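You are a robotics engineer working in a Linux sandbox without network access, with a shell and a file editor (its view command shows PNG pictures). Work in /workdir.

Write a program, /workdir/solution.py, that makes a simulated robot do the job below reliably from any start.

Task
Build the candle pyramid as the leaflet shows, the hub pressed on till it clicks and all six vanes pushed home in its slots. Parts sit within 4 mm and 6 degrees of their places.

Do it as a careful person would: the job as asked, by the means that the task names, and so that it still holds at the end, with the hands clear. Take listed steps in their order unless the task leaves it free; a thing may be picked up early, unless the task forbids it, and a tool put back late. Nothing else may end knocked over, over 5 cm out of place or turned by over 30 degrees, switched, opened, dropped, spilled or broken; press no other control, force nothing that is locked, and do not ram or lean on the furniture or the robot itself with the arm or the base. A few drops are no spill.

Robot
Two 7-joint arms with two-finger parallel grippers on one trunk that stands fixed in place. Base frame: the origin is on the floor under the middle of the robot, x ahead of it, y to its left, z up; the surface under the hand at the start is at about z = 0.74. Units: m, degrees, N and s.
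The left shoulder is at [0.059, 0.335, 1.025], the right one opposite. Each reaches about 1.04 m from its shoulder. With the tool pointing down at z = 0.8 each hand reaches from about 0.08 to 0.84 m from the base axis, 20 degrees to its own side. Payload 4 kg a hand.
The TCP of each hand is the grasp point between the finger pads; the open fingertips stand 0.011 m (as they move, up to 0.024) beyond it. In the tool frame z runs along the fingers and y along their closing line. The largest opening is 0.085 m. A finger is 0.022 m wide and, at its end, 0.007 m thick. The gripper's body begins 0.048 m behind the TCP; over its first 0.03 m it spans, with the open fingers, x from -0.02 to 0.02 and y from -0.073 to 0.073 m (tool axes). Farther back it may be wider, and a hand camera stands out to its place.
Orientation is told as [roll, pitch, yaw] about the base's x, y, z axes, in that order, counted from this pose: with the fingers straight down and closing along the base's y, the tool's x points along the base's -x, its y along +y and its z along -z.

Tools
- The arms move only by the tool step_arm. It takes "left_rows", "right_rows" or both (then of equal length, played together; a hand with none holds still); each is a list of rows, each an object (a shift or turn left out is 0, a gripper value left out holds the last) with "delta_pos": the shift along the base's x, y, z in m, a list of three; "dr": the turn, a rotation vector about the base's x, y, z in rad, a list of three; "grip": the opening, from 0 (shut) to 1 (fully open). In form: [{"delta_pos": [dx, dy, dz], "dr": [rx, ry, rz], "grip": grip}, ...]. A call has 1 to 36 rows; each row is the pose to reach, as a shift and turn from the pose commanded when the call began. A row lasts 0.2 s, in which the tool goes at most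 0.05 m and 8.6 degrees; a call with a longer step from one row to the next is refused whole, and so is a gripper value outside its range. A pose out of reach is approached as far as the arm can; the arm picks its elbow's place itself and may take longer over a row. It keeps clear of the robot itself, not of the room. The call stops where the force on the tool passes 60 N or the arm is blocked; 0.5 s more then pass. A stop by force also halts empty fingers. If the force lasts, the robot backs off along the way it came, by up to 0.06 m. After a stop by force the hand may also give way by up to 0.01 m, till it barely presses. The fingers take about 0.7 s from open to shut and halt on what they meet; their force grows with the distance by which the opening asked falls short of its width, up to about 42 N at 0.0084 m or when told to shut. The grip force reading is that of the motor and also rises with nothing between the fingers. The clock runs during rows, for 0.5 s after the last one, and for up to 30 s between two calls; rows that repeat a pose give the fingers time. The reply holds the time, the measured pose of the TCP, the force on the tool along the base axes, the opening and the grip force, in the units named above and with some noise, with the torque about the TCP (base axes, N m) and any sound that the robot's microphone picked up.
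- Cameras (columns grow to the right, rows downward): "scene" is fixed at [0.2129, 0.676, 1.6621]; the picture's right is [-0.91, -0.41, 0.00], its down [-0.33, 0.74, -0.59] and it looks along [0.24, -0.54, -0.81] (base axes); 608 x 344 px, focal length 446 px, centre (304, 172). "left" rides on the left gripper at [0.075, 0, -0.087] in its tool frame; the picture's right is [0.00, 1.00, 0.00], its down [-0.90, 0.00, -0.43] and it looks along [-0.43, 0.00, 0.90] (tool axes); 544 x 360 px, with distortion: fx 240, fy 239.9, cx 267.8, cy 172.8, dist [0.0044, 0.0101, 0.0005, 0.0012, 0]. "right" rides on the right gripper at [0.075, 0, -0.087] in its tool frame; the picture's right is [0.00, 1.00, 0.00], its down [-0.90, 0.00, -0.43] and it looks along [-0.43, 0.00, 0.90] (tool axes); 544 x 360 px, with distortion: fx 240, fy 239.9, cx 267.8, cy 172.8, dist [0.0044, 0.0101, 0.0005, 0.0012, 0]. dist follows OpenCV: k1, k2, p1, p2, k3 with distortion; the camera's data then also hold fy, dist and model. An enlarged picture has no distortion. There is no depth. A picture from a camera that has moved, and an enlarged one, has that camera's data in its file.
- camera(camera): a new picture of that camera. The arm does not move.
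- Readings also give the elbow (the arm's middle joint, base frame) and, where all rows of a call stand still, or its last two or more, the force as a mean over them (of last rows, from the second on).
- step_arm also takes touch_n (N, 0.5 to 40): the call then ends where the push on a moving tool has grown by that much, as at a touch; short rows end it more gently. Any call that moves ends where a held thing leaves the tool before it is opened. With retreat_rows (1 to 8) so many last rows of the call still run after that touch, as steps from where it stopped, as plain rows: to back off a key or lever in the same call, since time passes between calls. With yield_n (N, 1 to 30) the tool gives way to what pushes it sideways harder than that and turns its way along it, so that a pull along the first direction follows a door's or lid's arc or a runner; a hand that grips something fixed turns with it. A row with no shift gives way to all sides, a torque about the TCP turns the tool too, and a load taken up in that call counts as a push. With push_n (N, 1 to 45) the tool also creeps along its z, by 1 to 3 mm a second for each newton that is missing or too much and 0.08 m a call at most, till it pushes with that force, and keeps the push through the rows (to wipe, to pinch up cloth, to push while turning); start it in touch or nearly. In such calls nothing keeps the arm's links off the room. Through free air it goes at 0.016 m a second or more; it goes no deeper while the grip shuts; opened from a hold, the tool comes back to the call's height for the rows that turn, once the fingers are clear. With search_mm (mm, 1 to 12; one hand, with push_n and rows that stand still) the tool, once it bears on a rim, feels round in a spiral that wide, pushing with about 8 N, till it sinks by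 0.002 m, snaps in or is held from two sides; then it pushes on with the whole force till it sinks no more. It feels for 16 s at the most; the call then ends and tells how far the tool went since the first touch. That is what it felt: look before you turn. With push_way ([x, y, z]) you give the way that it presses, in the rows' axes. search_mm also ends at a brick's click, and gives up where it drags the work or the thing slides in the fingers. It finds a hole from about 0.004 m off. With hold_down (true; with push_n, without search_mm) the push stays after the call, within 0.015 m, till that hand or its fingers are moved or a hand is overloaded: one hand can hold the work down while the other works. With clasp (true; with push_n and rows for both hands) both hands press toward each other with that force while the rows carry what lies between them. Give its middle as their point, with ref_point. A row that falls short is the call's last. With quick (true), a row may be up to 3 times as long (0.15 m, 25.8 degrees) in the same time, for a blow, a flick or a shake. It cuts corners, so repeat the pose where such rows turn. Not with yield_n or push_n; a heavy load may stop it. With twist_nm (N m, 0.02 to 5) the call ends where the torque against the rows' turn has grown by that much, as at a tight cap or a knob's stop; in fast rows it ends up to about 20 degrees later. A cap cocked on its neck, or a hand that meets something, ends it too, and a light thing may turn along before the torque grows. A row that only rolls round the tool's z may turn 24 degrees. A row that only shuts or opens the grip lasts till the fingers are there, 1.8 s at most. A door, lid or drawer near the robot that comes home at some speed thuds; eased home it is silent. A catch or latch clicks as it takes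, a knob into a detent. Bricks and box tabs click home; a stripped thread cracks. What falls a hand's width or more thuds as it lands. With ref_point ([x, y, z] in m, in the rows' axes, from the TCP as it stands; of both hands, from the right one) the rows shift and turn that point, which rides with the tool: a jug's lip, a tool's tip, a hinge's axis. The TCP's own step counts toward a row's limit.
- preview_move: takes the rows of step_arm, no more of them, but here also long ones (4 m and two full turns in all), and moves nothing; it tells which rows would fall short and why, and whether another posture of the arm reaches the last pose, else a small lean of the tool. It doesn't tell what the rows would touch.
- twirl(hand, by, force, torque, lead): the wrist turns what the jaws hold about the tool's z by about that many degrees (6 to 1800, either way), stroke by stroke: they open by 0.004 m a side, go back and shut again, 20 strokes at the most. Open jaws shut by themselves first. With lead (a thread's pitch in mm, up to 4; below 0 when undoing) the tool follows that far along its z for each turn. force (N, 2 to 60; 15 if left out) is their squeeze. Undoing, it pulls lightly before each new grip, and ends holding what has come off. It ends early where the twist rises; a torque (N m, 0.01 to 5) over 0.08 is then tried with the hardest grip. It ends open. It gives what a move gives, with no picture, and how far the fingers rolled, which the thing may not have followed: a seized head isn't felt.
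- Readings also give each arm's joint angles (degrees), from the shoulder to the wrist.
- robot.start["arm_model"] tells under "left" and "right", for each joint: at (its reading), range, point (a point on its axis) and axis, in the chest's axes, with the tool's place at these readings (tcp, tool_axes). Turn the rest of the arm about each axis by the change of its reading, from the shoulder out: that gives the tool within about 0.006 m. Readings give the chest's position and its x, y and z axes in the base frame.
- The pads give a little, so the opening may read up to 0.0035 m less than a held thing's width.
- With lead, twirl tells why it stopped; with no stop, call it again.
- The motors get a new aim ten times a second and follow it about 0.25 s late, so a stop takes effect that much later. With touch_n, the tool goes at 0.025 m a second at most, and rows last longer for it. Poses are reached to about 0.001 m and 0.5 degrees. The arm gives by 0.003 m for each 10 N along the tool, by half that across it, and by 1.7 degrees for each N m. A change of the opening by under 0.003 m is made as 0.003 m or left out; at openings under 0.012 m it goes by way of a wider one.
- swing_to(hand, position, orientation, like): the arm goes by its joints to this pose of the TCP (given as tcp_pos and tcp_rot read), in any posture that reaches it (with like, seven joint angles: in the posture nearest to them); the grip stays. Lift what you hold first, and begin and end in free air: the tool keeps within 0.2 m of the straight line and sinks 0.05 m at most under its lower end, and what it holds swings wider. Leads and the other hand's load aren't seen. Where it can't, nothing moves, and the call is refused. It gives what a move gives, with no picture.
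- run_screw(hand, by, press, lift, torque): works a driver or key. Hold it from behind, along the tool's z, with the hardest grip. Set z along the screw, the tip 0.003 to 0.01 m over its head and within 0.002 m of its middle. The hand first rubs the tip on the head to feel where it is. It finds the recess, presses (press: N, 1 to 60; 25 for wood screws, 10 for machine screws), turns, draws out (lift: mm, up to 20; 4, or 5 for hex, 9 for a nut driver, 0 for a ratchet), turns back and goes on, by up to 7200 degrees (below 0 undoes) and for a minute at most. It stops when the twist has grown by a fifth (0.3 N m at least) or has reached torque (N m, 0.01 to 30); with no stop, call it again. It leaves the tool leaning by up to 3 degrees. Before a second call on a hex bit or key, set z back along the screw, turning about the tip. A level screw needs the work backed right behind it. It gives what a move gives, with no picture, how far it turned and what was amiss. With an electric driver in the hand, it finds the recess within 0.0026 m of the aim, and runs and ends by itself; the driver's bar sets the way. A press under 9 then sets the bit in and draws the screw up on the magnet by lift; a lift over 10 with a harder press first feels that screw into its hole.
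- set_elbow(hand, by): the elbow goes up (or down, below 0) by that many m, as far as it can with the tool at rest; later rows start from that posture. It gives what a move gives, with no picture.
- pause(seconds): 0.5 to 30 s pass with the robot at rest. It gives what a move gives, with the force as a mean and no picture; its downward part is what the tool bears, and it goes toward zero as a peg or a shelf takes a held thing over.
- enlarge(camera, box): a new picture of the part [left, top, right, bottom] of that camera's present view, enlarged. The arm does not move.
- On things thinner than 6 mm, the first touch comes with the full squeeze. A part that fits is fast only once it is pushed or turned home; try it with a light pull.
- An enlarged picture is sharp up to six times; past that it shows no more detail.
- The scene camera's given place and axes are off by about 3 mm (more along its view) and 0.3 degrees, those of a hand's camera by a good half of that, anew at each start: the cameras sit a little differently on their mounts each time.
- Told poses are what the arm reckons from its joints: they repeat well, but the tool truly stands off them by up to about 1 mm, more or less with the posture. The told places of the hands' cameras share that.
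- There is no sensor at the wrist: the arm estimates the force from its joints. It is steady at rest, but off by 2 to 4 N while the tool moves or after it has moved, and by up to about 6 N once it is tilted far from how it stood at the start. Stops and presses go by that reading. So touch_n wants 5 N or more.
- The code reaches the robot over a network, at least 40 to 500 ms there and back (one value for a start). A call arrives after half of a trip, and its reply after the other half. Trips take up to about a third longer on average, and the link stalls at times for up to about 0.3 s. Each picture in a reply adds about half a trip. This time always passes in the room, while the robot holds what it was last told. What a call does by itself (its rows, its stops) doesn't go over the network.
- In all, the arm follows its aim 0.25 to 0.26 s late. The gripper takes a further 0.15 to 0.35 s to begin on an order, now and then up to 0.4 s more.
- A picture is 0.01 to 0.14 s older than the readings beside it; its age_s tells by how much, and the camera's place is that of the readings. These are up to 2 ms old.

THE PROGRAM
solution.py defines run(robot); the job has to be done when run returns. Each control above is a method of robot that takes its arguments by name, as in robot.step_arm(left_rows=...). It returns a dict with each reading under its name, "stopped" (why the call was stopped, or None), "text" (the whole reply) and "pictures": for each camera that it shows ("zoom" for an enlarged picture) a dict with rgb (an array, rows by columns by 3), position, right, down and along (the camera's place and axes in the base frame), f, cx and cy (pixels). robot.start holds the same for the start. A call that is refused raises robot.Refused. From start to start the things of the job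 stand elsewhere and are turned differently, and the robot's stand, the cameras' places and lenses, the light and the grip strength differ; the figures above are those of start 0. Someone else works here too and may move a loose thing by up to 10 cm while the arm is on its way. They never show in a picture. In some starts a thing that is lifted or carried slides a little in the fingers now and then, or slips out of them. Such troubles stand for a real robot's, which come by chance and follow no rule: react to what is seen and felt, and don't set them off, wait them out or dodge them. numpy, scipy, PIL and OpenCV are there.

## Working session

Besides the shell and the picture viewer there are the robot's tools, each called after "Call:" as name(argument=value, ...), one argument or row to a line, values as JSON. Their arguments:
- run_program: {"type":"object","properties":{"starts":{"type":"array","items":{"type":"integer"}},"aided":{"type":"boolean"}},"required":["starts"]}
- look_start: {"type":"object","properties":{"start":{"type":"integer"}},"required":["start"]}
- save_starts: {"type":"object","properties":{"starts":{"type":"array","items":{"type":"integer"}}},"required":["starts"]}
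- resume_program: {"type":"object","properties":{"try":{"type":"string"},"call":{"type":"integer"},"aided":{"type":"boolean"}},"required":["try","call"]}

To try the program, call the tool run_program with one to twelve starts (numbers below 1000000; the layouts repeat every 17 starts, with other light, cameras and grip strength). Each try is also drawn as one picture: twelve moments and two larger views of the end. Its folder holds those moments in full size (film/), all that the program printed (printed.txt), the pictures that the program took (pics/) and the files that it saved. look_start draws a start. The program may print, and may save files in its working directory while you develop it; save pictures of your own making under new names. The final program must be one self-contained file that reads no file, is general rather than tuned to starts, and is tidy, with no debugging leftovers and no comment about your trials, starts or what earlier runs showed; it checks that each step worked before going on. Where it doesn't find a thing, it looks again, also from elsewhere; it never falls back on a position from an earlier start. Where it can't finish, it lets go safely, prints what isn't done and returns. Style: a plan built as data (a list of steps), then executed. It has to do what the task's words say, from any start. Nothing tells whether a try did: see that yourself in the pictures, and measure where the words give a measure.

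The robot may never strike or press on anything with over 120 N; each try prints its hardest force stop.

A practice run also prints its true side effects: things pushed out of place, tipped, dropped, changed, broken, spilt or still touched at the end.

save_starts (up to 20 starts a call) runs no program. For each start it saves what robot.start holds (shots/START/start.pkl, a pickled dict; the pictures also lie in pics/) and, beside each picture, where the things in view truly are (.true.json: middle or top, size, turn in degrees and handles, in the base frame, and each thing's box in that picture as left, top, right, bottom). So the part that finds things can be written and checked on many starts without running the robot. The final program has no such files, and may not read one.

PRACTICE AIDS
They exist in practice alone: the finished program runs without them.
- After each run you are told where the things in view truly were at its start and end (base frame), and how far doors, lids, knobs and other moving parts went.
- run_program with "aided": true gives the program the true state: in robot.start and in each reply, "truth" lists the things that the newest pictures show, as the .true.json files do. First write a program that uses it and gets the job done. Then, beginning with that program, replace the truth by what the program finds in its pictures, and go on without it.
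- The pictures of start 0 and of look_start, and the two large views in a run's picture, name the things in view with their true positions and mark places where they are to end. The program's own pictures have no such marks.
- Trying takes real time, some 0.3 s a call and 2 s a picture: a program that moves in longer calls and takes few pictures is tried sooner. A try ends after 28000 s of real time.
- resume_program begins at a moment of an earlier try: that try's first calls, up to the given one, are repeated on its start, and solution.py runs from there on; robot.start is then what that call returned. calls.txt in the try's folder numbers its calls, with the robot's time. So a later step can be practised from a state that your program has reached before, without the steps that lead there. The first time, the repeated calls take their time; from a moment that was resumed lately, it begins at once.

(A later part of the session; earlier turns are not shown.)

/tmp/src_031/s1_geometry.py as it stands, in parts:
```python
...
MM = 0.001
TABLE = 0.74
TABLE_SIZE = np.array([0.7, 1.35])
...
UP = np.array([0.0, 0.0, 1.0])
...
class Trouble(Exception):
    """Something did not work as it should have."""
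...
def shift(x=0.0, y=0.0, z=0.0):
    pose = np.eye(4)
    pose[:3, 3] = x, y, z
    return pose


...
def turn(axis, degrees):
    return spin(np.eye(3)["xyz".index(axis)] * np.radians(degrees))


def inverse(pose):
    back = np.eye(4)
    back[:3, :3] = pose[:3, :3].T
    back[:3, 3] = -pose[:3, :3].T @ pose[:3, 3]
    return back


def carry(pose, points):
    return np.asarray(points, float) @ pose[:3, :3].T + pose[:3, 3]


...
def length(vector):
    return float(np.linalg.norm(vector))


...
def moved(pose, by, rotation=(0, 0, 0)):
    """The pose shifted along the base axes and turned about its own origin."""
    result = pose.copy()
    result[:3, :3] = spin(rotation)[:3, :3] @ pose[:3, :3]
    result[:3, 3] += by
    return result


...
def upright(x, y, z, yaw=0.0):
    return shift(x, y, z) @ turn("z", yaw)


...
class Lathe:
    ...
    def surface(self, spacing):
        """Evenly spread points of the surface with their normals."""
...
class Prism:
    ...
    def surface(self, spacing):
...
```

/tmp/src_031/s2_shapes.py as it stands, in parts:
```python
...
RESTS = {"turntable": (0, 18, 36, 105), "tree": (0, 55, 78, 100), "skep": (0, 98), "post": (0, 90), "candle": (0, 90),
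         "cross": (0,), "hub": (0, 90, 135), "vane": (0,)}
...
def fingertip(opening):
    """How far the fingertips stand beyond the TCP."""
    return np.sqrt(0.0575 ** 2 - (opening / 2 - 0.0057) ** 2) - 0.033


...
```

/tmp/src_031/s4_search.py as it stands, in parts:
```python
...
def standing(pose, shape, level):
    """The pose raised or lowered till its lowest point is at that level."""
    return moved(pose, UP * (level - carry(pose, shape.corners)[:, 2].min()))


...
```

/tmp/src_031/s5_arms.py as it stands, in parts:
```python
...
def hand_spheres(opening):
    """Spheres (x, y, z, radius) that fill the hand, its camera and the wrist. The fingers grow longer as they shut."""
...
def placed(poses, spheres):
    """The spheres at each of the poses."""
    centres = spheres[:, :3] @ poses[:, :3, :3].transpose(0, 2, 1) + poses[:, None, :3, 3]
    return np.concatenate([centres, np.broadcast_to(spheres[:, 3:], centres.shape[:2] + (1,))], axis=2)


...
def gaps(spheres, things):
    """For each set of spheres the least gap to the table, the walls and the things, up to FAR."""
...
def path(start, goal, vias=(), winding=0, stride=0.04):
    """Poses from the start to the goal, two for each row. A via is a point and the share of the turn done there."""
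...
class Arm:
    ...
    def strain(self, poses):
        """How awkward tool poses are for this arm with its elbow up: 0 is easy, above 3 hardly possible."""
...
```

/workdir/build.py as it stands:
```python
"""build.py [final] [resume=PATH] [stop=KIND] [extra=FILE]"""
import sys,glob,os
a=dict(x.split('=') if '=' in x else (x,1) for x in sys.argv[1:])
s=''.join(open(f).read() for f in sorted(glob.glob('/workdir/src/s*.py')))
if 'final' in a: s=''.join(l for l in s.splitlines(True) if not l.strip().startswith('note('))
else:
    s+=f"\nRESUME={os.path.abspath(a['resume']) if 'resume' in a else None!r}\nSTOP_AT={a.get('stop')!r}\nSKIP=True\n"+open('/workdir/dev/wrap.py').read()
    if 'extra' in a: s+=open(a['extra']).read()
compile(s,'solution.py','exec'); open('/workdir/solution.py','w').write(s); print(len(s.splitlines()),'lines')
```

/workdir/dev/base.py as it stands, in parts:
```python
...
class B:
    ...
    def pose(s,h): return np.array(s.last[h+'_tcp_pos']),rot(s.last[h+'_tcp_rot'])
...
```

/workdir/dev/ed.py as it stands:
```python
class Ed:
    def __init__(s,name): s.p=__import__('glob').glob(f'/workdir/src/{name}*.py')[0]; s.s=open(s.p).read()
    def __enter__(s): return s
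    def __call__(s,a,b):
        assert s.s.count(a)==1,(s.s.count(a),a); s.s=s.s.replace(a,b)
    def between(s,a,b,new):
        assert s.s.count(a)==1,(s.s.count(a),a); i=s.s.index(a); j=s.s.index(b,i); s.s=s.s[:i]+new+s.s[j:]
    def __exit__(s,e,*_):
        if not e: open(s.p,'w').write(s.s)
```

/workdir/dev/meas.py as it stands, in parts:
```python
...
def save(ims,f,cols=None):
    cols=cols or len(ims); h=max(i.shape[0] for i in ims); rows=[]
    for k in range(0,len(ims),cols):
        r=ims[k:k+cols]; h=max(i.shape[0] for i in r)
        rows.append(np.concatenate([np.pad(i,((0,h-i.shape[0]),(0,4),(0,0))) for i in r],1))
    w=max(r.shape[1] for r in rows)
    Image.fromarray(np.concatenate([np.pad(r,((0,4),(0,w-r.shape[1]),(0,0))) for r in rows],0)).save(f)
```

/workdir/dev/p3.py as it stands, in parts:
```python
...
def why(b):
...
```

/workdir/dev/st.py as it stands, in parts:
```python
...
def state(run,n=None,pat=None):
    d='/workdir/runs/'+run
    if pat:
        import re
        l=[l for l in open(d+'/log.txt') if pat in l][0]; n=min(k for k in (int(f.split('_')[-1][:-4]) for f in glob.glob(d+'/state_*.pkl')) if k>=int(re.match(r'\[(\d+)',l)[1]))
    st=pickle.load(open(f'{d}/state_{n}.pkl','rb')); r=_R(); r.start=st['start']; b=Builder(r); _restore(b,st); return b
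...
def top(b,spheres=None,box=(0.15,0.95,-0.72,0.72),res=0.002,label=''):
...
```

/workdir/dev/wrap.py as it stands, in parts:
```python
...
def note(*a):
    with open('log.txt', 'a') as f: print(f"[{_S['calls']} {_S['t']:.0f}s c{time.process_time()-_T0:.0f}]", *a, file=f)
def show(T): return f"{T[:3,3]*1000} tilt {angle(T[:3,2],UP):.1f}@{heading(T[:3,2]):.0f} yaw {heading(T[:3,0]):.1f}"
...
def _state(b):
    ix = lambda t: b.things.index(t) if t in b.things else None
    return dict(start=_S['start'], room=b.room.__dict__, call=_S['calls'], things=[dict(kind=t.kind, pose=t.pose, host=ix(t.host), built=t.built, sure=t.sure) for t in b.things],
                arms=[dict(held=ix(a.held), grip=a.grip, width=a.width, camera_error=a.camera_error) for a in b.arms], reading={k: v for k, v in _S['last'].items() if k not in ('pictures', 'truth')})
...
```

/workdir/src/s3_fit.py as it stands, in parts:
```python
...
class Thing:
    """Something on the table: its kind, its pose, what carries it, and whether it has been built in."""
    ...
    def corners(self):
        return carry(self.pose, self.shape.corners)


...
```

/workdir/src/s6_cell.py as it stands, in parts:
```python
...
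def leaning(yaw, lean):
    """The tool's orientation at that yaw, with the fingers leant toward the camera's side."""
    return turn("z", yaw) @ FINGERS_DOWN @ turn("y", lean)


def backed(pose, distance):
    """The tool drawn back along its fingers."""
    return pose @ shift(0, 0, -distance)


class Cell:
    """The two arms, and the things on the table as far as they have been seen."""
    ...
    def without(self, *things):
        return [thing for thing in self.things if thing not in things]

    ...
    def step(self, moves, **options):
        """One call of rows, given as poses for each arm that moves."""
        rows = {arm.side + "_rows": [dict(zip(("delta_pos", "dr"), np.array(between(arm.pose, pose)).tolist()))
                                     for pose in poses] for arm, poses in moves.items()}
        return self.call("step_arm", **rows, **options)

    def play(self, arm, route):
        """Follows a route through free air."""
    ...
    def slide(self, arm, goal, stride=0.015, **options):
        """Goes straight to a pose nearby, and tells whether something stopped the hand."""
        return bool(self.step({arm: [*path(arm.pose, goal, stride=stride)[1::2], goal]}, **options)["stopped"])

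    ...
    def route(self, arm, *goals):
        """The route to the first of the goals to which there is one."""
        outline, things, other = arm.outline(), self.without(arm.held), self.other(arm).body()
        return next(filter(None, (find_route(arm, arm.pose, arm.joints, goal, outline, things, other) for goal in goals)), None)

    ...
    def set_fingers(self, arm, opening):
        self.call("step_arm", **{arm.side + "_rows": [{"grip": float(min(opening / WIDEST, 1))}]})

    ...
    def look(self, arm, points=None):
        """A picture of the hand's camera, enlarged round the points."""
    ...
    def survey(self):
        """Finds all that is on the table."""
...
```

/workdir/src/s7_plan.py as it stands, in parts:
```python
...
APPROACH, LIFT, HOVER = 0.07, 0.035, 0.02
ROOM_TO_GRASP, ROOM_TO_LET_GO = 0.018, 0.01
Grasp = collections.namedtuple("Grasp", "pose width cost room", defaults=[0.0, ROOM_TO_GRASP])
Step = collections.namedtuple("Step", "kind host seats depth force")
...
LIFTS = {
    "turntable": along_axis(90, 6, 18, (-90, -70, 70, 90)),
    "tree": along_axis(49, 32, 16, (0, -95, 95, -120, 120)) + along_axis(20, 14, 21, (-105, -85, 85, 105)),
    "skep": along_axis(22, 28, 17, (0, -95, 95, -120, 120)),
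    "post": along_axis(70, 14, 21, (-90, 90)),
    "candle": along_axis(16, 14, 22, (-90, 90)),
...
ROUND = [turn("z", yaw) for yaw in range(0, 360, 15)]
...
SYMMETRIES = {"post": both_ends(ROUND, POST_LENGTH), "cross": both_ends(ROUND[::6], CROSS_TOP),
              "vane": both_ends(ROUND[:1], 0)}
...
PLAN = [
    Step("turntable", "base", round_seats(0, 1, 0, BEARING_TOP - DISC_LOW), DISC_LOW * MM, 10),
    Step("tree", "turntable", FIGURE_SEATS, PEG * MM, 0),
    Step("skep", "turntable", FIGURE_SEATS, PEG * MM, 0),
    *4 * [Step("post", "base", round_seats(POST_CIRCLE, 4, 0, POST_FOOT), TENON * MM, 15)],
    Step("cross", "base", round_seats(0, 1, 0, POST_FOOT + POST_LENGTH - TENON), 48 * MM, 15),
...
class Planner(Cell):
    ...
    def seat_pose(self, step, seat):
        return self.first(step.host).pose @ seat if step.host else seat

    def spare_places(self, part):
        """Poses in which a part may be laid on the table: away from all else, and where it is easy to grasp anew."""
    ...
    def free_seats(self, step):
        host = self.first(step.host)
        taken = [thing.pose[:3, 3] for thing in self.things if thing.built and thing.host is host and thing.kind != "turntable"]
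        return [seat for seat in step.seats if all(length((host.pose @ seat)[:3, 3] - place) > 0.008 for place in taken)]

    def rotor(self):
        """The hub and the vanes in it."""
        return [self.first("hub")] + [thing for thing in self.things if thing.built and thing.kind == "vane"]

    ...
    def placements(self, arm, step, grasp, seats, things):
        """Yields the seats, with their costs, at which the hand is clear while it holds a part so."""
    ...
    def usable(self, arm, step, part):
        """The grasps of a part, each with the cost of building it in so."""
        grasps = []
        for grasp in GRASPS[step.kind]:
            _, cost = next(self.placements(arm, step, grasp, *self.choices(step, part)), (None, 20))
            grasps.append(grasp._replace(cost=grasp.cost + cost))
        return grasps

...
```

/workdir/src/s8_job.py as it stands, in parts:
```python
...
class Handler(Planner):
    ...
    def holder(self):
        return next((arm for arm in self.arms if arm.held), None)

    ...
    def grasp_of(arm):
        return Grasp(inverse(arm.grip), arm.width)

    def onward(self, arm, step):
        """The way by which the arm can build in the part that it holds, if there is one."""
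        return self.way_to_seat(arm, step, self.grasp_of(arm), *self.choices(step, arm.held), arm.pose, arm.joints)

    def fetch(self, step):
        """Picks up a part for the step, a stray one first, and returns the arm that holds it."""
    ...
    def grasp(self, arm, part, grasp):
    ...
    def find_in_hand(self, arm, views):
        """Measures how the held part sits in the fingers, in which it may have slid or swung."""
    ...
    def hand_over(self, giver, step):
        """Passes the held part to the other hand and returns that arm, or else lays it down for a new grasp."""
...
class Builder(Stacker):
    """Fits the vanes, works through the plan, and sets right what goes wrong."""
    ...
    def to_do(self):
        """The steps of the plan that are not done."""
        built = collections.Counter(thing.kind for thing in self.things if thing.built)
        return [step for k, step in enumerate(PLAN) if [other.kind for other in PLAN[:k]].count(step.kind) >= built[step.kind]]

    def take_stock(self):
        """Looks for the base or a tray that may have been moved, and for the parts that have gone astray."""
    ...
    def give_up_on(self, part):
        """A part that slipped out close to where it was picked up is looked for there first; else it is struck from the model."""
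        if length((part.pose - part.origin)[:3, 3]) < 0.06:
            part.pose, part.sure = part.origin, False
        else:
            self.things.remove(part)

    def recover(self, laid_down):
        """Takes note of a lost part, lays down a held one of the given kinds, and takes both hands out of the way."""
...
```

```bash
cd /workdir/dev; python3 - <<'EOF'
from ed import Ed
with Ed('s8') as r:
    r('''        arm.held, arm.grip, arm.width, part.host, part.origin = part, inverse(grasp.pose), grasp.width, None, part.pose
''','''        arm.held, arm.grip, arm.width, part.host = part, inverse(grasp.pose), grasp.width, None
''')
    r('''                self.grasp(arm, part, grasp)
                self.slide(arm, moved(arm.pose, UP * LIFT), stride=0.008)
''','''                self.grasp(arm, part, grasp)
                part.origin = part.pose
                self.slide(arm, moved(arm.pose, UP * LIFT), stride=0.008)
''')
    r('''        if length((part.pose - part.origin)[:3, 3]) < 0.06:
            part.pose, part.sure = part.origin, False
''','''        if part.origin is not None and length((part.pose - part.origin)[:3, 3]) < 0.06:
            part.pose, part.sure, part.origin = part.origin, False, None
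''')
with Ed('s3') as r:
    r('self.built, self.sure, self.origin = False, True, pose','self.built, self.sure, self.origin = False, True, None')
EOF
cat > drop.py <<'EOF'

# ---- dev hook: lets a carried part fall, once per chosen stage
DROPS = {('vane', 6), ('vane', 4), ('vane', 2)}
_play = Cell.play; _dropped = set(); _drng = None
def _dropping_play(self, arm, route):
    global _drng
    if _drng is None: _drng = np.random.default_rng(int(abs(self.first('base').pose[0, 3]) * 1e6))
    key = arm.held and (arm.held.kind, len(self.to_do()))
    if key in DROPS and key not in _dropped:
        _dropped.add(key); n = int(len(route.rows) * _drng.uniform(0, 0.6))
        for first in range(0, n, 21): self.step({arm: route.rows[first:min(n, first + 21)]})
        note('DROP', arm.side, show(arm.held.pose)); self.set_fingers(arm, arm.opening + 0.02)
        raise Trouble('dropped by the hook')
    return _play(self, arm, route)
Cell.play = _dropping_play
EOF
cd ..; ls runs/031_start47/state_* runs/031_start42/state_* | sed 's/.*state_//' | sort -n | tr '\n' ' '; cd dev; (for s in 61 s62 s65 s66; do python3 fake.py $s & done; wait) 2>&1 | cut -c1-400
```

```text
38.pkl 38.pkl 66.pkl 68.pkl 99.pkl 99.pkl 122.pkl 125.pkl 129.pkl 150.pkl 154.pkl 171.pkl 175.pkl 191.pkl 196.pkl 211.pkl 216.pkl 233.pkl 236.pkl 255.pkl 258.pkl 277.pkl 280.pkl 298.pkl 299.pkl 319.pkl 320.pkl 340.pkl 353.pkl 358.pkl 362.pkl 411.pkl 444.pkl 535.pkl 555.pkl 563.pkl 568.pkl 584.pkl 602.pkl 617.pkl 618.pkl 634.pkl 645.pkl 650.pkl 651.pkl 669.pkl 671.pkl 676.pkl 696.pkl 701.pkl 721.pkl 731.pkl 735.pkl 740.pkl 744.pkl 747.pkl 752.pkl Given up: there is no free way for the vane.
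s66 FAIL sim 655s cpu 78s grasps 14
    10x vane: there is no free way for the vane: go_to_seat < bring < slot_in < carry_out
Given up: there is no free way for the candle.
s65 FAIL sim 339s cpu 95s grasps 9
    8x candle: there is no free way for the candle: go_to_seat < set_down < hand_over < ca
    5x candle: there is no free way for the candle: go_to_seat < set_down < recover < _log
Given up: no grasp of the vane is free.
s62 FAIL sim 585s cpu 104s grasps 14
    10x vane: no grasp of the vane is free: fetch < carry_out < work < trial < worker < r
61 ok sim 1494s cpu 109s grasps 19
```

```bash
cd /workdir; for s in s65 s66 s62; do echo == $s; grep -E "GRASP|TROUBLE|STEP" runs/fake_start$s/log.txt | tail -42 | grep -A7 -m1 -B4 TROUBLE | cut -c1-210; done; cat dev/p3.py | head -30
```

```text
== s65
[121 279s c19] ===== STEP cross
[122 283s c19] GRASP right cross [ 491.83 -442.24  750.  ] tilt 0.0@0 yaw -108.5 lean 0 vs axis 0 cost 0.0 room 18
[137 311s c20] ===== STEP candle
[138 314s c24] GRASP left candle [215.99 390.65 747.53] tilt 90.0@1 yaw -89.1 lean 15 vs axis 75 cost 2.7 room 18
[144 324s c28] TROUBLE there is no free way for the candle | in go_to_seat < set_down < hand_over < carry_out < work < trial
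[147 328s c28] ===== STEP candle
[147 328s c30] TROUBLE there is no free way for the candle | in go_to_seat < set_down < hand_over < carry_out < work < trial
[149 330s c30] ===== STEP candle
[149 330s c31] TROUBLE there is no free way for the candle | in go_to_seat < set_down < hand_over < carry_out < work < trial
[150 331s c32] ===== STEP candle
[150 331s c34] TROUBLE there is no free way for the candle | in go_to_seat < set_down < hand_over < carry_out < work < trial
[151 332s c35] TROUBLE there is no free way for the candle | in go_to_seat < set_down < recover < _logged_recover < work < t
== s66
[173 357s c30] ===== STEP hub
[179 379s c32] GRASP right hub [ 477.96 -276.55  771.17] tilt 90.0@43 yaw 133.5 lean 34 vs axis 60 cost 2.6 room 18
[194 411s c33] ===== STEP vane
[194 411s c35] GRASP right vane [ 460.57 -450.07  742.25] tilt 0.0@0 yaw -40.5 lean 0 vs axis 0 cost 0.0 room 18
[213 440s c35] TROUBLE there is no free way for the vane | in go_to_seat < bring < slot_in < carry_out < work < trial < wo
[219 451s c35] ===== STEP vane
[228 464s c35] TROUBLE there is no free way for the vane | in go_to_seat < bring < slot_in < carry_out < work < trial < wo
[233 472s c36] ===== STEP vane
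[242 486s c36] TROUBLE there is no free way for the vane | in go_to_seat < bring < slot_in < carry_out < work < trial < wo
[247 494s c36] ===== STEP vane
[256 507s c36] TROUBLE there is no free way for the vane | in go_to_seat < bring < slot_in < carry_out < work < trial < wo
[261 515s c36] ===== STEP vane
== s62
[179 379s c47] ===== STEP hub
[186 405s c54] GRASP right hub [ 482.25 -252.69  777.08] tilt 135.0@-110 yaw 114.7 lean 3 vs axis 135 cost 3.0 room 18
[194 422s c54] GRASP left hub [ 525.78 -168.17 1022.54] tilt 83.3@75 yaw 21.8 lean 83 vs axis 0 cost 0.0 room 18
[208 448s c54] ===== STEP vane
[208 448s c54] TROUBLE no grasp of the vane is free | in fetch < carry_out < work < trial < worker < run < _bootstrap
[210 452s c54] ===== STEP vane
[213 463s c54] TROUBLE no grasp of the vane is free | in fetch < carry_out < work < trial < worker < run < _bootstrap
[216 470s c54] ===== STEP vane
[218 476s c55] TROUBLE no grasp of the vane is free | in fetch < carry_out < work < trial < worker < run < _bootstrap
[220 481s c55] ===== STEP vane
[222 487s c55] TROUBLE no grasp of the vane is free | in fetch < carry_out < work < trial < worker < run < _bootstrap
[225 493s c55] ===== STEP vane
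from st import *
import time
def why(b):
    step=b.to_do()[0]; parts=[t for t in b.things if t.kind==step.kind and not t.built]; print(step.kind,[show(p.pose) for p in parts])
    for arm in b.arms:
        t0=time.time(); us=b.usable(arm,step,parts[0]); print(arm.side,'usable',[round(g.cost,1) for g in us])
        for part in parts:
            options=[(gi,yi,g._replace(pose=own@g.pose)) for gi,g in enumerate(us+LIFTS.get(step.kind,[])) for yi,own in enumerate(SYMMETRIES.get(step.kind,ROUND))]
            tools=np.array([part.pose@g.pose for _,_,g in options]); st=arm.strain(tools)
            gap=np.array([gaps(placed(t[None],hand_spheres(g.width+ROOM_TO_GRASP/2)),b.things)[0] for t,(_,_,g) in zip(tools,options)])
            ok=sorted((round(g.cost+st[k],1),gi,yi,round(gap[k]*1000,1),k) for k,(gi,yi,g) in enumerate(options) if gap[k]>0.0005)
            print(' clear',len(ok),[o[:4] for o in ok[:8]])
            for o in ok[:4]:
                k=o[4]; g=options[k][2]; near=backed(tools[k],APPROACH); out=hand_spheres(g.width+g.room)
                r=find_route(arm,arm.pose,arm.joints,near,out,b.things,b.other(arm).parked)
                print('  ',o[:4],'tool',tools[k][:3,3],'trunk %.3f'%gaps(placed(near[None],out),[Thing('t',np.eye(4),TRUNK)])[0],'route',r and np.degrees(r.joints).round(),'follow',r and bool(b.can_follow(arm,r.joints,[near,tools[k],moved(tools[k],UP*LIFT)])))
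if __name__=='__main__': why(state(sys.argv[1],pat=sys.argv[2]))
```

```bash
cd /workdir/dev; python3 - <<'EOF'
from ed import Ed
with Ed('s7') as r:
    r('self.without(part, *self.rotor())\n','self.without(part, *self.rotor()[1:])\n')
EOF
cat > /tmp/a.py <<'EOF'
import sys; sys.path.insert(0,'/workdir/dev')
from st import *
b=state('fake_starts62',210)
v=[t for t in b.things if t.kind=='vane' and not t.host][0]; print(show(v.pose))
ims=[top(b,label='s62')]
for arm in b.arms:
    for g in LIFTS['vane']:
        for own in SYMMETRIES['vane']:
            T=v.pose@own@g.pose
            if T[2,2]<0: print(arm.side,'%.1f'%arm.strain(T[None])[0],[(t.kind,round(gaps(placed(T[None],hand_spheres(g.width+0.009)),[t])[0]*1000,1)) for t in b.things if gaps(placed(T[None],hand_spheres(g.width+0.009)),[t])[0]<0.001])
b=state('fake_starts65',147); ims.append(top(b,label='s65'))
arm=b.holder(); part=arm.held; P=b.spare_places(part); step=Step(part.kind,None,[],0.01,0)
L=list(itertools.islice(b.placements(arm,step,b.grasp_of(arm),P,b.without(part)),8))
print(len(P),[(show(s),round(c,1)) for s,c in L])
print(show(arm.pose), np.degrees(arm.joints))
save(ims,'/workdir/pics/m.png',1)
EOF
python3 /tmp/a.py; sed -n '/^def hand_spheres/,/^def gaps/p' ../src/s5_arms.py
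```

```text
[535.53  48.24 742.25] tilt 180.0@-106 yaw -15.7
left 1.7 [('post', np.float64(-24.5)), ('cross', np.float64(-18.8))]
left 0.0 []
right 0.3 [('post', np.float64(-24.5)), ('cross', np.float64(-18.8))]
right 0.3 []
720 [('[ 791.68 -433.73  740.  ] tilt 0.0@0 yaw 157.2', np.float64(7.7)), ('[ 790.65 -437.71  740.  ] tilt 0.0@0 yaw 148.9', np.float64(8.2)), ('[ 790.65 -437.71  740.  ] tilt 0.0@0 yaw 163.9', np.float64(8.8)), ('[ 788.59 -467.44  740.  ] tilt 0.0@0 yaw 151.3', np.float64(10.7))]
[ 453.8  471.9 1176.4] tilt 180.0@-15 yaw -60.0 [-24.86  15.29  -7.17  64.79   1.92 100.03  78.27]
def hand_spheres(opening):
    """Spheres (x, y, z, radius) that fill the hand, its camera and the wrist. The fingers grow longer as they shut."""
    y, z = opening / 2 / MM, fingertip(max(opening - 0.014, 0)) / MM
    knuckle = [np.interp(y, (0, 23, 43), values) for values in ((56, 62, 65), (-63, -72, -83))]
    half = [(x, y + 3.7, z - back, 3.7) for x in (-7.3, 0, 7.3) for back in (3.7, 11, 19, 27, 34)]
    half += [(x, y + 9.5, z - back, 4.6) for x in (-4, 4) for back in (11, 19, 27, 35)]
    for first, last, x, radius in (((y + 8, z - 45), (13, -62), 12, 8), ((y + 22, z - 46), knuckle, 6, 12)):
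        half += [(side * x, *place, radius) for side in (-1, 1) for place in np.linspace(first, last, 3)]
    half += [(0, 46, -82, 15), (0, 18, -80, 27), (8, 9, -58, 13), (-8, 9, -58, 13), (58, 26, -148, 27)]
    middle = [(80, 0, -97, 27), (55, 0, -115, 21), (58, 0, -148, 27), (-42, 0, -92, 21), (-42, 0, -110, 21)]
    middle += [(0, 0, -back, np.interp(back, (170, 280), (42, 56))) for back in range(115, 320, 28)]
    return np.array(half + [(x, -y, z, r) for x, y, z, r in half] + middle) * MM


def load_spheres(shape, grip):
    """Points of a held thing as spheres in the tool's frame."""
    points = np.r_[shape.surface(max(0.006, shape.reach / 9))[0], shape.corners[::8]]
    return np.c_[carry(grip, points), np.full(len(points), MM)]


def placed(poses, spheres):
    """The spheres at each of the poses."""
    centres = spheres[:, :3] @ poses[:, :3, :3].transpose(0, 2, 1) + poses[:, None, :3, 3]
    return np.concatenate([centres, np.broadcast_to(spheres[:, 3:], centres.shape[:2] + (1,))], axis=2)


def box_gaps(low, high, corners):
    """The distances of boxes from the box round the corners."""
    outside = np.maximum(corners.min(axis=0) - high, low - corners.max(axis=0)).clip(0)
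    return np.sqrt(np.einsum("...k,...k", outside, outside))


def gaps(spheres, things):
```

View /workdir/pics/m.png

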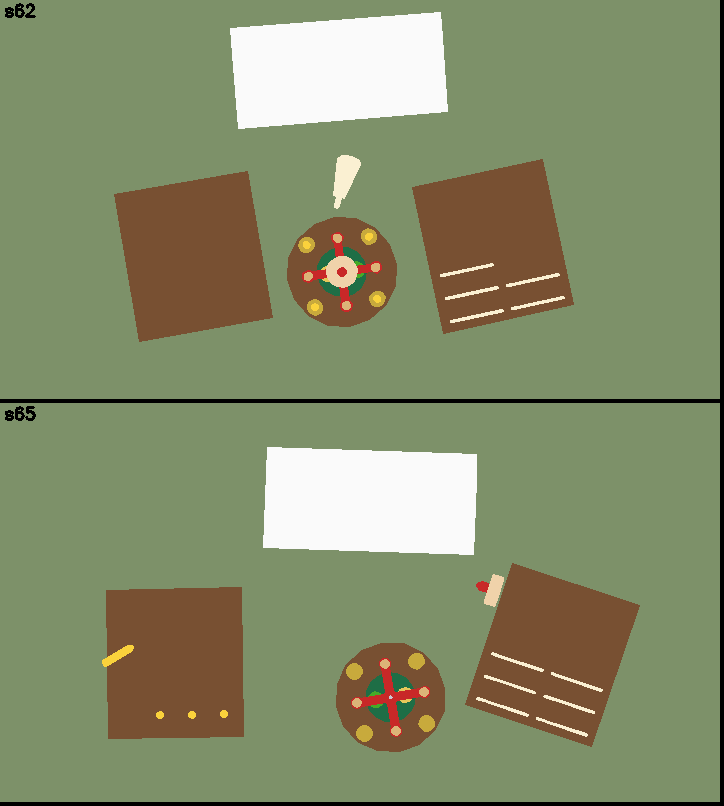

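```bash
cd /workdir/dev; python3 - <<'EOF'
from ed import Ed
with Ed('s7') as r:
    r.between('''    def spare_places''','''    def free_seats''','''    def spare_places(self, holder):
        """Poses in which a held part may be laid on the table: away from all else, and where it is easy to grasp anew."""
        part, spots = holder.held, self.room.corner + self.rng.uniform(0.08, TABLE_SIZE - 0.08, (500, 2))
        others = np.concatenate([carry(thing.pose, thing.shape.surface(0.02)[0]) for thing in self.without(part)])
        room = cdist(spots, others[:, :2]).min(axis=1) - part.shape.reach
        step, turns = next(step for step in PLAN if step.kind == part.kind), SYMMETRIES.get(part.kind, ROUND)
        rolls = [turn("x", roll) for roll in range(0, 360, 15)] if part.kind == "vane" else turns
        lifts = [grasp._replace(cost=8) for grasp in LIFTS.get(part.kind, [])]
        laying = [(holder, roll @ inverse(holder.grip), 0) for roll in rolls]
        taking = [(arm, own @ grasp.pose, grasp.cost) for arm in self.arms for grasp in self.usable(arm, step, part) + lifts for own in turns]

        def effort(poses, holds):
            return np.min([np.full(len(poses), 30)] + [arm.strain(poses @ hold) + cost for arm, hold, cost in holds
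                                                       if (poses[0] @ hold)[2, 2] < -0.6], axis=0)

        places = []
        for tilt in RESTS[part.kind]:
            rest = standing(turn("y", tilt) @ shift(*-part.shape.middle), part.shape, TABLE)
            poses = np.array([upright(x, y, 0, self.rng.uniform(0, 360)) @ rest for x, y in spots])
            costs = effort(poses, laying) + effort(poses, taking) - 25 * room.clip(None, 0.16) + 100 * (room < 0.04)
            places += [standing(pose @ roll, part.shape, TABLE) for pose in poses[np.argsort(costs)[:15]] for roll in rolls]
        return places

''')
with Ed('s8') as r:
    r('self.spare_places(part)','self.spare_places(arm)')
EOF
cat > /tmp/a.py <<'EOF'
import sys; sys.path.insert(0,'/workdir/dev')
from p3 import *
why(state('fake_starts62',210)) 
EOF
python3 /tmp/a.py | cut -c1-250 | grep -A3 -E "clear [1-9]" | tail -22 | head -60 | grep -v "^--" | tail -12
```

```text
   (np.float64(1.0), 2, 0, np.float64(4.2)) tool [ 0.42 -0.24  0.78] trunk 0.040 route [-19.  30. -21. 116. -12.  41. 112.] follow True
   (np.float64(2.0), 1, 0, np.float64(4.2)) tool [ 0.42 -0.24  0.78] trunk 0.040 route [-36.  45. -21. 107. -25.  55. 139.] follow True
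 clear 5 [(np.float64(1.2), 2, 0, np.float64(4.2)), (np.float64(1.3), 0, 0, np.float64(4.2)), (np.float64(2.9), 1, 0, np.float64(4.2)), (np.float64(3.1), 3, 0, np.float64(4.2)), (np.float64(4.0), 4, 0, np.float64(4.2))]
   (np.float64(1.2), 2, 0, np.float64(4.2)) tool [ 0.37 -0.25  0.78] trunk 0.040 route [-22.  26. -20. 124. -15.  37. 117.] follow True
   (np.float64(1.3), 0, 0, np.float64(4.2)) tool [ 0.37 -0.25  0.78] trunk 0.040 route [-32.  33. -20. 120. -23.  45. 135.] follow True
   (np.float64(2.9), 1, 0, np.float64(4.2)) tool [ 0.37 -0.25  0.78] trunk 0.040 route [-39.  42. -20. 114. -26.  53. 145.] follow True
 clear 5 [(np.float64(2.3), 2, 0, np.float64(4.2)), (np.float64(2.7), 0, 0, np.float64(4.2)), (np.float64(3.8), 1, 0, np.float64(4.2)), (np.float64(4.1), 3, 0, np.float64(4.2)), (np.float64(5.0), 4, 0, np.float64(4.2))]
   (np.float64(2.3), 2, 0, np.float64(4.2)) tool [ 0.32 -0.26  0.78] trunk 0.040 route [-24.  22. -19. 131. -18.  35. 124.] follow True
   (np.float64(2.7), 0, 0, np.float64(4.2)) tool [ 0.32 -0.26  0.78] trunk 0.040 route [-35.  30. -18. 127. -25.  43. 142.] follow True
   (np.float64(3.8), 1, 0, np.float64(4.2)) tool [ 0.33 -0.26  0.78] trunk 0.040 route [-43.  40. -17. 121. -27.  52. 151.] follow True
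 clear 1 [(np.float64(0.3), 6, 1, np.float64(1.3))]
   (np.float64(0.3), 6, 1, np.float64(1.3)) tool [0.54 0.05 0.77] trunk 0.040 route [ 32.  53. -13.  64.  11.  64. -60.] follow True
```

```bash
cd /workdir; grep -nE "GRASP.*vane|TROUBLE" runs/024_start28/log.txt | tail -22 | cut -c1-190
```

```text
167:[121 285s c29] TROUBLE the skep has to be grasped anew | in hand_over < carry_out < work < run < run < <module> < _run_c
197:[147 351s c38] TROUBLE the skep has to be grasped anew | in hand_over < carry_out < work < run < run < <module> < _run_c
486:[380 819s c72] TROUBLE the hub is not where it was | in grasp < _logged_grasp < fetch < carry_out < work < run < run
527:[412 886s c79] GRASP right vane [ 403.71 -305.66  762.57] tilt 90.0@179 yaw -91.2 lean 18 vs axis 90 cost 1.2 room 18
674:[487 990s c82] GRASP right vane [ 406.31 -180.69  762.58] tilt 90.0@179 yaw -91.2 lean 18 vs axis 90 cost 1.2 room 18
685:[498 1011s c82] TROUBLE the hub is not where it was | in gauge_hub < gauge_rotor < take_knob < slot_in < carry_out < 
842:[583 1137s c86] GRASP right vane [ 356.72 -304.68  762.56] tilt 90.0@179 yaw -91.2 lean 18 vs axis 90 cost 1.2 room 18
853:[594 1159s c86] TROUBLE the hub is not where it was | in gauge_hub < gauge_rotor < take_knob < slot_in < carry_out < 
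980:[659 1261s c89] GRASP right vane [ 309.73 -303.71  762.56] tilt 90.0@179 yaw -91.2 lean 30 vs axis 90 cost 0.9 room 18
991:[670 1282s c90] TROUBLE the hub is not where it was | in gauge_hub < gauge_rotor < take_knob < slot_in < carry_out < 
1226:[812 1446s c95] TROUBLE the vane does not go into its slot | in find_slot < slot_in < carry_out < work < run < run < <module
1411:[908 1562s c103] TROUBLE the vane does not go into its slot | in find_slot < slot_in < carry_out < work < run < run < <module
1619:[1025 1701s c111] TROUBLE the vane does not go into its slot | in find_slot < slot_in < carry_out < work < run < run < <module
1640:[1042 1742s c113] GRASP left vane [348.16  73.59 741.81] tilt 0.6@21 yaw -69.3 lean 1 vs axis 0 cost 0.0 room 18
1647:[1048 1754s c113] TROUBLE the vane is not in the fingers | in check_hold < grasp < _logged_grasp < fetch < carry_out < wor
1675:[1076 1820s c115] GRASP right vane [348.18  73.73 741.91] tilt 0.9@-0 yaw -69.8 lean 1 vs axis 0 cost 0.0 room 18
1682:[1082 1832s c115] TROUBLE the vane is not in the fingers | in check_hold < grasp < _logged_grasp < fetch < carry_out < wor
1706:[1106 1885s c117] GRASP right vane [348.06  72.19 741.7 ] tilt 0.6@19 yaw -68.2 lean 1 vs axis 0 cost 0.0 room 18
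1713:[1112 1897s c117] TROUBLE the vane is not in the fingers | in check_hold < grasp < _logged_grasp < fetch < carry_out < wor
```

```bash
cd /workdir; sed -n '1640,1649p;1675,1683p' runs/024_start28/log.txt | cut -c1-220; cat dev/pv.py | head -20
```

```text
[1042 1742s c113] GRASP left vane [348.16  73.59 741.81] tilt 0.6@21 yaw -69.3 lean 1 vs axis 0 cost 0.0 room 18
[1043 1745s c113] . step_arm left 1 0.3294117647058823  [0.3612, 0.0383, 0.9035] [0.0, -24.8, -119.7] F [0.8, 0.5, 0.3] w 0.0283 q [ 22  26  -5 109 -30  51 -67] 
[1044 1748s c113] . step_arm left 11   [0.3513, 0.067, 0.8357] [-0.8, -0.3, -69.4] F [0.9, 0.7, 1.5] w 0.0283 q [  56   29   20  114  -16   39 -136] 
[1045 1748s c113] fit vane q 0.89 n 276 views [1045] moved [ 0.1   0.79 -0.04] [ 0.16 -0.37 -0.09] -> [348.34  74.41 741.79] tilt 0.2@13 yaw -69.4
[1046 1749s c113] . step_arm left 3   [0.3516, 0.0664, 0.807] [-0.2, 0.3, -69.4] F [1.6, 0.3, 0.9] w 0.0283 q [  55   33   19  116  -18   35 -135] 
[1047 1752s c113] . step_arm left 4  {'touch_n': 10} [0.351, 0.0675, 0.765] [0.1, 0.0, -69.4] F [0.5, 2.7, 2.4] w 0.0283 q [  53   38   16  117  -21   27 -132] 
[1048 1754s c113] . step_arm left 1 0.0  [0.3513, 0.067, 0.7667] [0.2, -0.1, -69.4] F [1.5, 1.5, 5.0] w 0.0 q [  53   38   16  117  -21   27 -132] 
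[1048 1754s c113] TROUBLE the vane is not in the fingers | in check_hold < grasp < _logged_grasp < fetch < carry_out < wor
[1048 1754s c113] RECOVER False
[1049 1755s c113] . step_arm left 1 0.0  [0.3513, 0.067, 0.7667] [0.2, -0.1, -69.4] F [1.4, 1.7, 5.2] w 0.0 q [  53   38   16  117  -21   27 -132] 
[1076 1820s c115] GRASP right vane [348.18  73.73 741.91] tilt 0.9@-0 yaw -69.8 lean 1 vs axis 0 cost 0.0 room 18
[1077 1821s c115] . step_arm right 1 0.3294117647058823  [0.4528, -0.4715, 1.1766] [0.1, -0.5, -119.9] F [0.2, -0.4, -2.0] w 0.0279 q [-25  15  -8  65   3 100  78] 
[1078 1826s c115] . step_arm right 18   [0.3532, 0.0663, 0.8344] [0.6, -0.1, 110.1] F [-0.9, -1.2, 0.4] w 0.0279 q [  71   41   30   94  -24   52 -102] 
[1079 1826s c115] fit vane q 0.96 n 141 views [1079] moved [-1.24 -0.49  0.83] [-0.76 -0.32  0.14] -> [346.81  73.19 741.98] tilt 1.0@50 yaw -69.7
[1080 1828s c115] . step_arm right 3   [0.3498, 0.0667, 0.8079] [0.9, 0.2, 110.1] F [1.7, 0.0, -0.5] w 0.0279 q [  71   43   28   95  -26   49 -102] 
[1081 1830s c115] . step_arm right 4  {'touch_n': 10} [0.3498, 0.0659, 0.7656] [1.0, 0.7, 110.5] F [-1.3, -1.3, 1.0] w 0.0279 q [  70   47   26   96  -28   44 -100] 
[1082 1832s c115] . step_arm right 1 0.0  [0.3501, 0.0662, 0.7668] [1.0, 0.7, 110.5] F [-0.7, -0.8, 2.5] w 0.0 q [  70   47   26   96  -28   44 -100] 
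[1082 1832s c115] TROUBLE the vane is not in the fingers | in check_hold < grasp < _logged_grasp < fetch < carry_out < wor
[1082 1832s c115] RECOVER False
"""pv.py RUN:CALL ... : the two views of the best vane fit at these calls"""
from ov import *
ims=[]
for a in sys.argv[1:]:
    r,c=a.split(':'); run='/workdir/runs/'+r; c=int(c)
    F=[f for f in fits(run) if f['call']==c]; f=max([f for f in F if f['kind']=='vane'] or F,key=lambda f:f['q'])
    for v in views_of(run,f)[:2]:
        im=draw(v,[(SHAPES[f['kind']],f['pose'])],others_of(f)); cv2.putText(im,f"{r[-2:]}:{v.n} {f['kind']} {f['q']:.2f}",(4,16),0,0.55,(255,255,255),2); ims.append(cv2.resize(im,None,fx=.75,fy=.75,interpolation=cv2.INTER_AREA))
save(ims,'/workdir/pics/m.png',4)
```

```bash
cd /workdir/dev; python3 - <<'EOF'
from ed import Ed
with Ed('s7') as r:
    r('"pose width cost room", defaults=[0.0, ROOM_TO_GRASP])','"pose width cost room sink", defaults=[0.0, ROOM_TO_GRASP, 0.0])')
    r('''SLANTS = (''','''def by_edges(x, width, cost):
    """Grasps of a vane that lies flat. The fingertips then sink on till they bear on what it lies on."""
    return [Grasp(shift(x * MM, 0, 0) @ leaning(yaw, lean) @ shift(np.sign(lean) * 7 * MM, 0, -fingertip(width * MM) - abs(lean) / 15 * MM),
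                  width * MM, cost + abs(lean) / 6, sink=0.004) for yaw in (0, 180) for lean in (0, -12, 12, -25, 25)]


SLANTS = (''')
    r('''    "vane": [Grasp(backed(shift(8 * MM, 0, 0) @ leaning(yaw, 0), 23.5 * MM), 10 * MM) for yaw in (0, 180)],
''','''    "vane": by_edges(8, 10, 0) + by_edges(40, 31, 0.5) + by_edges(92, 47, 3),
''')
with Ed('s8') as r:
    r('''            raise Trouble(f"something is in the way of the fingers at the {part.kind}")
        self.set_fingers(arm, 0)
''','''            raise Trouble(f"something is in the way of the fingers at the {part.kind}")
        if grasp.sink:
            self.slide(arm, moved(tool, -UP * grasp.sink))
        self.set_fingers(arm, 0)
''')
EOF
cat > /tmp/a.py <<'EOF'
import sys; sys.path.insert(0,'/workdir/dev')
from st import *
for g in LIFTS['vane'][:5]+LIFTS['vane'][10:12]:
    c=carry(g.pose,np.array([[x,0,fingertip(g.width)] for x in (-.011,.011)])); S=placed(g.pose[None],hand_spheres(g.width+.009))[0]
    print(c[:,[0,2]].ravel()*1000,'%.1f'%((S[:,2]-S[:,3]).min()*1000))
EOF
python3 /tmp/a.py
```

```text
[19.  0. -3.  0.] 0.1
[25.44  4.52  3.92 -0.05] 0.7
[12.08 -0.05 -9.44  4.52] 0.7
[23.61  9.12  3.67 -0.18] 1.1
[12.33 -0.18 -7.61  9.12] 1.1
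[51.  0. 29.  0.] -0.4
[57.44  4.52 35.92 -0.05] 0.3
```

```bash
cd /workdir/dev; cat > flat.py <<'EOF'

# ---- dev hook: a phantom pyramid; vanes are dropped and recovered again and again
def _work(self):
    self.survey(); rng = np.random.default_rng(int(abs(self.first('base').pose[0, 3]) * 1e6))
    real = [t for t in self.things if t.kind in RESTS and t.kind != 'vane']
    for t in real: t.kind += '_'
    for step in PLAN[:-6]:
        t = Thing(step.kind, self.seat_pose(step, self.free_seats(step)[0]), host=self.first(step.host)); t.built = True; self.things.append(t)
    step, trouble, good, bad = PLAN[-1], None, 0, 0
    while good < 7 and bad < 8:
        try:
            if trouble: self.recover(())
            trouble = None; self.failures = bad
            pickle.dump(_state(self), open(f"state_{_S['calls']}.pkl", 'wb')); note('===== STEP vane')
            self.take_stock()
            arm = self.holder() or self.fetch(step)
            if not self.onward(arm, step): arm = self.hand_over(arm, step)
            way = self.onward(arm, step)
            if not way: raise Trouble('no way after hand-over')
            g = arm.grip; self.find_in_hand(arm, [self.look(arm, arm.held.corners())]); good += 1; bad = -1
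            note('GOOD', good, between(g, arm.grip)[0] * 1000, np.degrees(between(g, arm.grip)[1]))
            if good == 7: break
            goal = upright(rng.uniform(.3, .62), rng.uniform(-.45, -.17), rng.uniform(.85, 1.0), 0); goal[:3, :3] = (turn('z', rng.uniform(-50, 50)) @ arm.held.pose)[:3, :3]
            route = self.route(arm, goal @ inverse(arm.grip), *[moved(arm.pose, goal[:3, 3] - arm.held.pose[:3, 3] + UP * z) for z in (0, .1)], arm.park)
            if route: self.play(arm, route)
            note('DROP', arm.side, show(arm.held.pose)); self.set_fingers(arm, arm.opening + 0.02); self.give_up_on(arm.held); arm.held = None
            raise Trouble('dropped by the hook')
        except Trouble as latest: trouble = latest; bad += 1
    print('good', good); raise SystemExit
Builder.work = _work
EOF
cd ..; python3 build.py extra=dev/flat.py
```

```text
2431 lines
```

Call:
run_program(
  starts=[1,3,6,10],
)

```text
start 1: the program ran to its end; ended at 346 s after 187 calls; force stops 0; side effects: none; picture: runs/032_start1/film.png
truly, at the start (base frame, m): pyramid base middle [0.468, 0.0, 0.758], turned 96.0 degrees; pyramid turntable middle [0.466, 0.531, 0.844], turned 72.0 degrees; skep figure middle [0.561, 0.483, 0.762], turned -38.0 degrees; apple tree figure middle [0.636, 0.289, 0.773], turned -114.0 degrees; turned post middle [0.463, 0.435, 0.844], turned -96.0 degrees; beeswax candle middle [0.378, 0.444, 0.79], turned -96.0 degrees; turned post middle [0.456, 0.371, 0.844], turned -96.0 degrees; beeswax candle middle [0.371, 0.38, 0.79], turned -96.0 degrees; turned post middle [0.449, 0.308, 0.844], turned -96.0 degrees; beeswax candle middle [0.365, 0.317, 0.79], turned -96.0 degrees; turned post middle [0.442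, 0.244, 0.844], turned -96.0 degrees; beeswax candle middle [0.358, 0.253, 0.79], turned -96.0 degrees; pyramid cross middle [0.472, -0.325, 0.77], turned -81.0 degrees; pyramid vane middle [0.359, -0.24, 0.771], turned -81.0 degrees; pyramid vane middle [0.379, -0.363, 0.771], turned -81.0 degrees; pyramid vane middle [0.313, -0.247, 0.771], turned -81.0 degrees
truly, at the end (base frame, m): pyramid base middle [0.468, 0.0, 0.758], turned 96.0 degrees; pyramid turntable middle [0.466, 0.531, 0.844], turned 72.0 degrees; skep figure middle [0.561, 0.483, 0.762], turned -38.0 degrees; apple tree figure middle [0.636, 0.289, 0.773], turned -114.0 degrees; turned post middle [0.463, 0.435, 0.844], turned -96.0 degrees; beeswax candle middle [0.378, 0.444, 0.79], turned -96.0 degrees; turned post middle [0.456, 0.371, 0.844], turned -96.0 degrees; beeswax candle middle [0.371, 0.38, 0.79], turned -96.0 degrees; turned post middle [0.449, 0.308, 0.844], turned -96.0 degrees; beeswax candle middle [0.365, 0.317, 0.79], turned -96.0 degrees; turned post middle [0.442, 0.244, 0.844], turned -96.0 degrees; beeswax candle middle [0.358, 0.253, 0.79], turned -96.0 degrees; pyramid cross middle [0.472, -0.325, 0.77], turned -81.0 degrees; pyramid vane middle [0.359, -0.24, 0.771], turned -81.0 degrees; pyramid vane middle [0.266, -0.638, 0.756], turned 80.0 degrees; pyramid vane middle [0.313, -0.247, 0.771], turned -81.0 degrees
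good 1

start 3: the program ran to its end; ended at 230 s after 111 calls; force stops 0; side effects: none; picture: runs/032_start3/film.png
truly, at the start (base frame, m): pyramid base middle [0.495, 0.006, 0.758], turned -77.0 degrees; pyramid turntable middle [0.473, 0.504, 0.844], turned -161.0 degrees; skep figure middle [0.261, 0.115, 0.762], turned -126.0 degrees; apple tree figure middle [0.555, 0.347, 0.767], turned -42.0 degrees; turned post middle [0.419, 0.419, 0.844], turned -94.0 degrees; beeswax candle middle [0.334, 0.425, 0.79], turned -94.0 degrees; turned post middle [0.414, 0.355, 0.844], turned -94.0 degrees; beeswax candle middle [0.329, 0.361, 0.79], turned -94.0 degrees; turned post middle [0.409, 0.291, 0.844], turned -94.0 degrees; beeswax candle middle [0.325, 0.297, 0.79], turned -94.0 degrees; turned post middle [0.405, 0.227, 0.844], turned -94.0 degrees; beeswax candle middle [0.32, 0.233, 0.79], turned -94.0 degrees; pyramid cross middle [0.465, -0.389, 0.77], turned -113.0 degrees; pyramid vane middle [0.415, -0.257, 0.771], turned -113.0 degrees; pyramid vane middle [0.366, -0.373, 0.771], turned -113.0 degrees; pyramid vane middle [0.371, -0.239, 0.771], turned -113.0 degrees
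truly, at the end (base frame, m): pyramid base middle [0.495, 0.006, 0.758], turned -77.0 degrees; pyramid turntable middle [0.473, 0.504, 0.844], turned -161.0 degrees; skep figure middle [0.261, 0.115, 0.762], turned -126.0 degrees; apple tree figure middle [0.555, 0.347, 0.767], turned -42.0 degrees; turned post middle [0.419, 0.419, 0.844], turned -94.0 degrees; beeswax candle middle [0.334, 0.425, 0.79], turned -94.0 degrees; turned post middle [0.414, 0.355, 0.844], turned -94.0 degrees; beeswax candle middle [0.329, 0.361, 0.79], turned -94.0 degrees; turned post middle [0.409, 0.291, 0.844], turned -94.0 degrees; beeswax candle middle [0.325, 0.297, 0.79], turned -94.0 degrees; turned post middle [0.405, 0.227, 0.844], turned -94.0 degrees; beeswax candle middle [0.32, 0.233, 0.79], turned -94.0 degrees; pyramid cross middle [0.465, -0.389, 0.77], turned -113.0 degrees; pyramid vane middle [0.415, -0.257, 0.771], turned -113.0 degrees; pyramid vane middle [0.264, -0.254, 0.741], turned -136.0 degrees; pyramid vane middle [0.371, -0.239, 0.771], turned -113.0 degrees
good 1

start 6: the program ran to its end; ended at 736 s after 353 calls; force stops 0; side effects: advent vane0 on the floor; picture: runs/032_start6/film.png
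truly, at the start (base frame, m): pyramid base middle [0.529, -0.121, 0.758], turned -99.0 degrees; pyramid turntable middle [0.619, 0.348, 0.844], turned 111.0 degrees; skep figure middle [0.282, 0.125, 0.753], turned 63.0 degrees; apple tree figure middle [0.299, 0.035, 0.773], turned -37.0 degrees; turned post middle [0.428, 0.317, 0.844], turned -85.0 degrees; beeswax candle middle [0.343, 0.31, 0.79], turned -85.0 degrees; turned post middle [0.433, 0.253, 0.844], turned -85.0 degrees; beeswax candle middle [0.348, 0.246, 0.79], turned -85.0 degrees; turned post middle [0.438, 0.189, 0.844], turned -85.0 degrees; beeswax candle middle [0.354, 0.182, 0.79], turned -85.0 degrees; turned post middle [0.444, 0.126, 0.844], turned -85.0 degrees; beeswax candle middle [0.359, 0.119, 0.79], turned -85.0 degrees; pyramid cross middle [0.601, -0.451, 0.77], turned -92.0 degrees; pyramid vane middle [0.506, -0.346, 0.771], turned -92.0 degrees; pyramid vane middle [0.502, -0.471, 0.771], turned -92.0 degrees; pyramid vane middle [0.459, -0.345, 0.771], turned -92.0 degrees
truly, at the end (base frame, m): pyramid base middle [0.529, -0.121, 0.758], turned -99.0 degrees; pyramid turntable middle [0.619, 0.348, 0.844], turned 111.0 degrees; skep figure middle [0.282, 0.125, 0.753], turned 63.0 degrees; apple tree figure middle [0.299, 0.035, 0.773], turned -37.0 degrees; turned post middle [0.428, 0.317, 0.844], turned -85.0 degrees; beeswax candle middle [0.343, 0.31, 0.79], turned -85.0 degrees; turned post middle [0.433, 0.253, 0.844], turned -85.0 degrees; beeswax candle middle [0.348, 0.246, 0.79], turned -85.0 degrees; turned post middle [0.438, 0.189, 0.844], turned -85.0 degrees; beeswax candle middle [0.354, 0.182, 0.79], turned -85.0 degrees; turned post middle [0.444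, 0.126, 0.844], turned -85.0 degrees; beeswax candle middle [0.359, 0.119, 0.79], turned -85.0 degrees; pyramid cross middle [0.601, -0.451, 0.77], turned -92.0 degrees; pyramid vane middle [0.293, -0.115, 0.001], turned -86.0 degrees; pyramid vane middle [0.502, -0.471, 0.771], turned -92.0 degrees; pyramid vane middle [0.459, -0.345, 0.771], turned -92.0 degrees
good 2

start 10: the program ran to its end; ended at 407 s after 211 calls; force stops 0; side effects: advent vane1 is still touched; picture: runs/032_start10/film.png
truly, at the start (base frame, m): pyramid base middle [0.427, -0.039, 0.758], turned -90.0 degrees; pyramid turntable middle [0.604, 0.412, 0.838], turned 118.0 degrees; skep figure middle [0.591, 0.093, 0.753], turned -163.0 degrees; apple tree figure middle [0.532, 0.229, 0.767], turned 13.0 degrees; turned post middle [0.432, 0.385, 0.844], turned -110.0 degrees; beeswax candle middle [0.352, 0.414, 0.79], turned -110.0 degrees; turned post middle [0.41, 0.325, 0.844], turned -110.0 degrees; beeswax candle middle [0.33, 0.353, 0.79], turned -110.0 degrees; turned post middle [0.388, 0.264, 0.844], turned -110.0 degrees; beeswax candle middle [0.308, 0.293, 0.79], turned -110.0 degrees; turned post middle [0.367, 0.204, 0.844], turned -110.0 degrees; beeswax candle middle [0.287, 0.233, 0.79], turned -110.0 degrees; pyramid cross middle [0.544, -0.398, 0.77], turned -94.0 degrees; pyramid vane middle [0.453, -0.29, 0.771], turned -94.0 degrees; pyramid vane middle [0.445, -0.415, 0.771], turned -94.0 degrees; pyramid vane middle [0.406, -0.287, 0.771], turned -94.0 degrees
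truly, at the end (base frame, m): pyramid base middle [0.427, -0.039, 0.758], turned -90.0 degrees; pyramid turntable middle [0.604, 0.412, 0.838], turned 118.0 degrees; skep figure middle [0.591, 0.093, 0.753], turned -163.0 degrees; apple tree figure middle [0.532, 0.229, 0.767], turned 13.0 degrees; turned post middle [0.432, 0.385, 0.844], turned -110.0 degrees; beeswax candle middle [0.352, 0.414, 0.79], turned -110.0 degrees; turned post middle [0.41, 0.325, 0.844], turned -110.0 degrees; beeswax candle middle [0.33, 0.353, 0.79], turned -110.0 degrees; turned post middle [0.388, 0.264, 0.844], turned -110.0 degrees; beeswax candle middle [0.308, 0.293, 0.79], turned -110.0 degrees; turned post middle [0.367, 0.204, 0.844], turned -110.0 degrees; beeswax candle middle [0.287, 0.233, 0.79], turned -110.0 degrees; pyramid cross middle [0.544, -0.398, 0.77], turned -94.0 degrees; pyramid vane middle [0.453, -0.29, 0.771], turned -94.0 degrees; pyramid vane middle [0.179, 0.079, 0.741], turned 70.0 degrees; pyramid vane middle [0.406, -0.287, 0.771], turned -94.0 degrees
good 2
```

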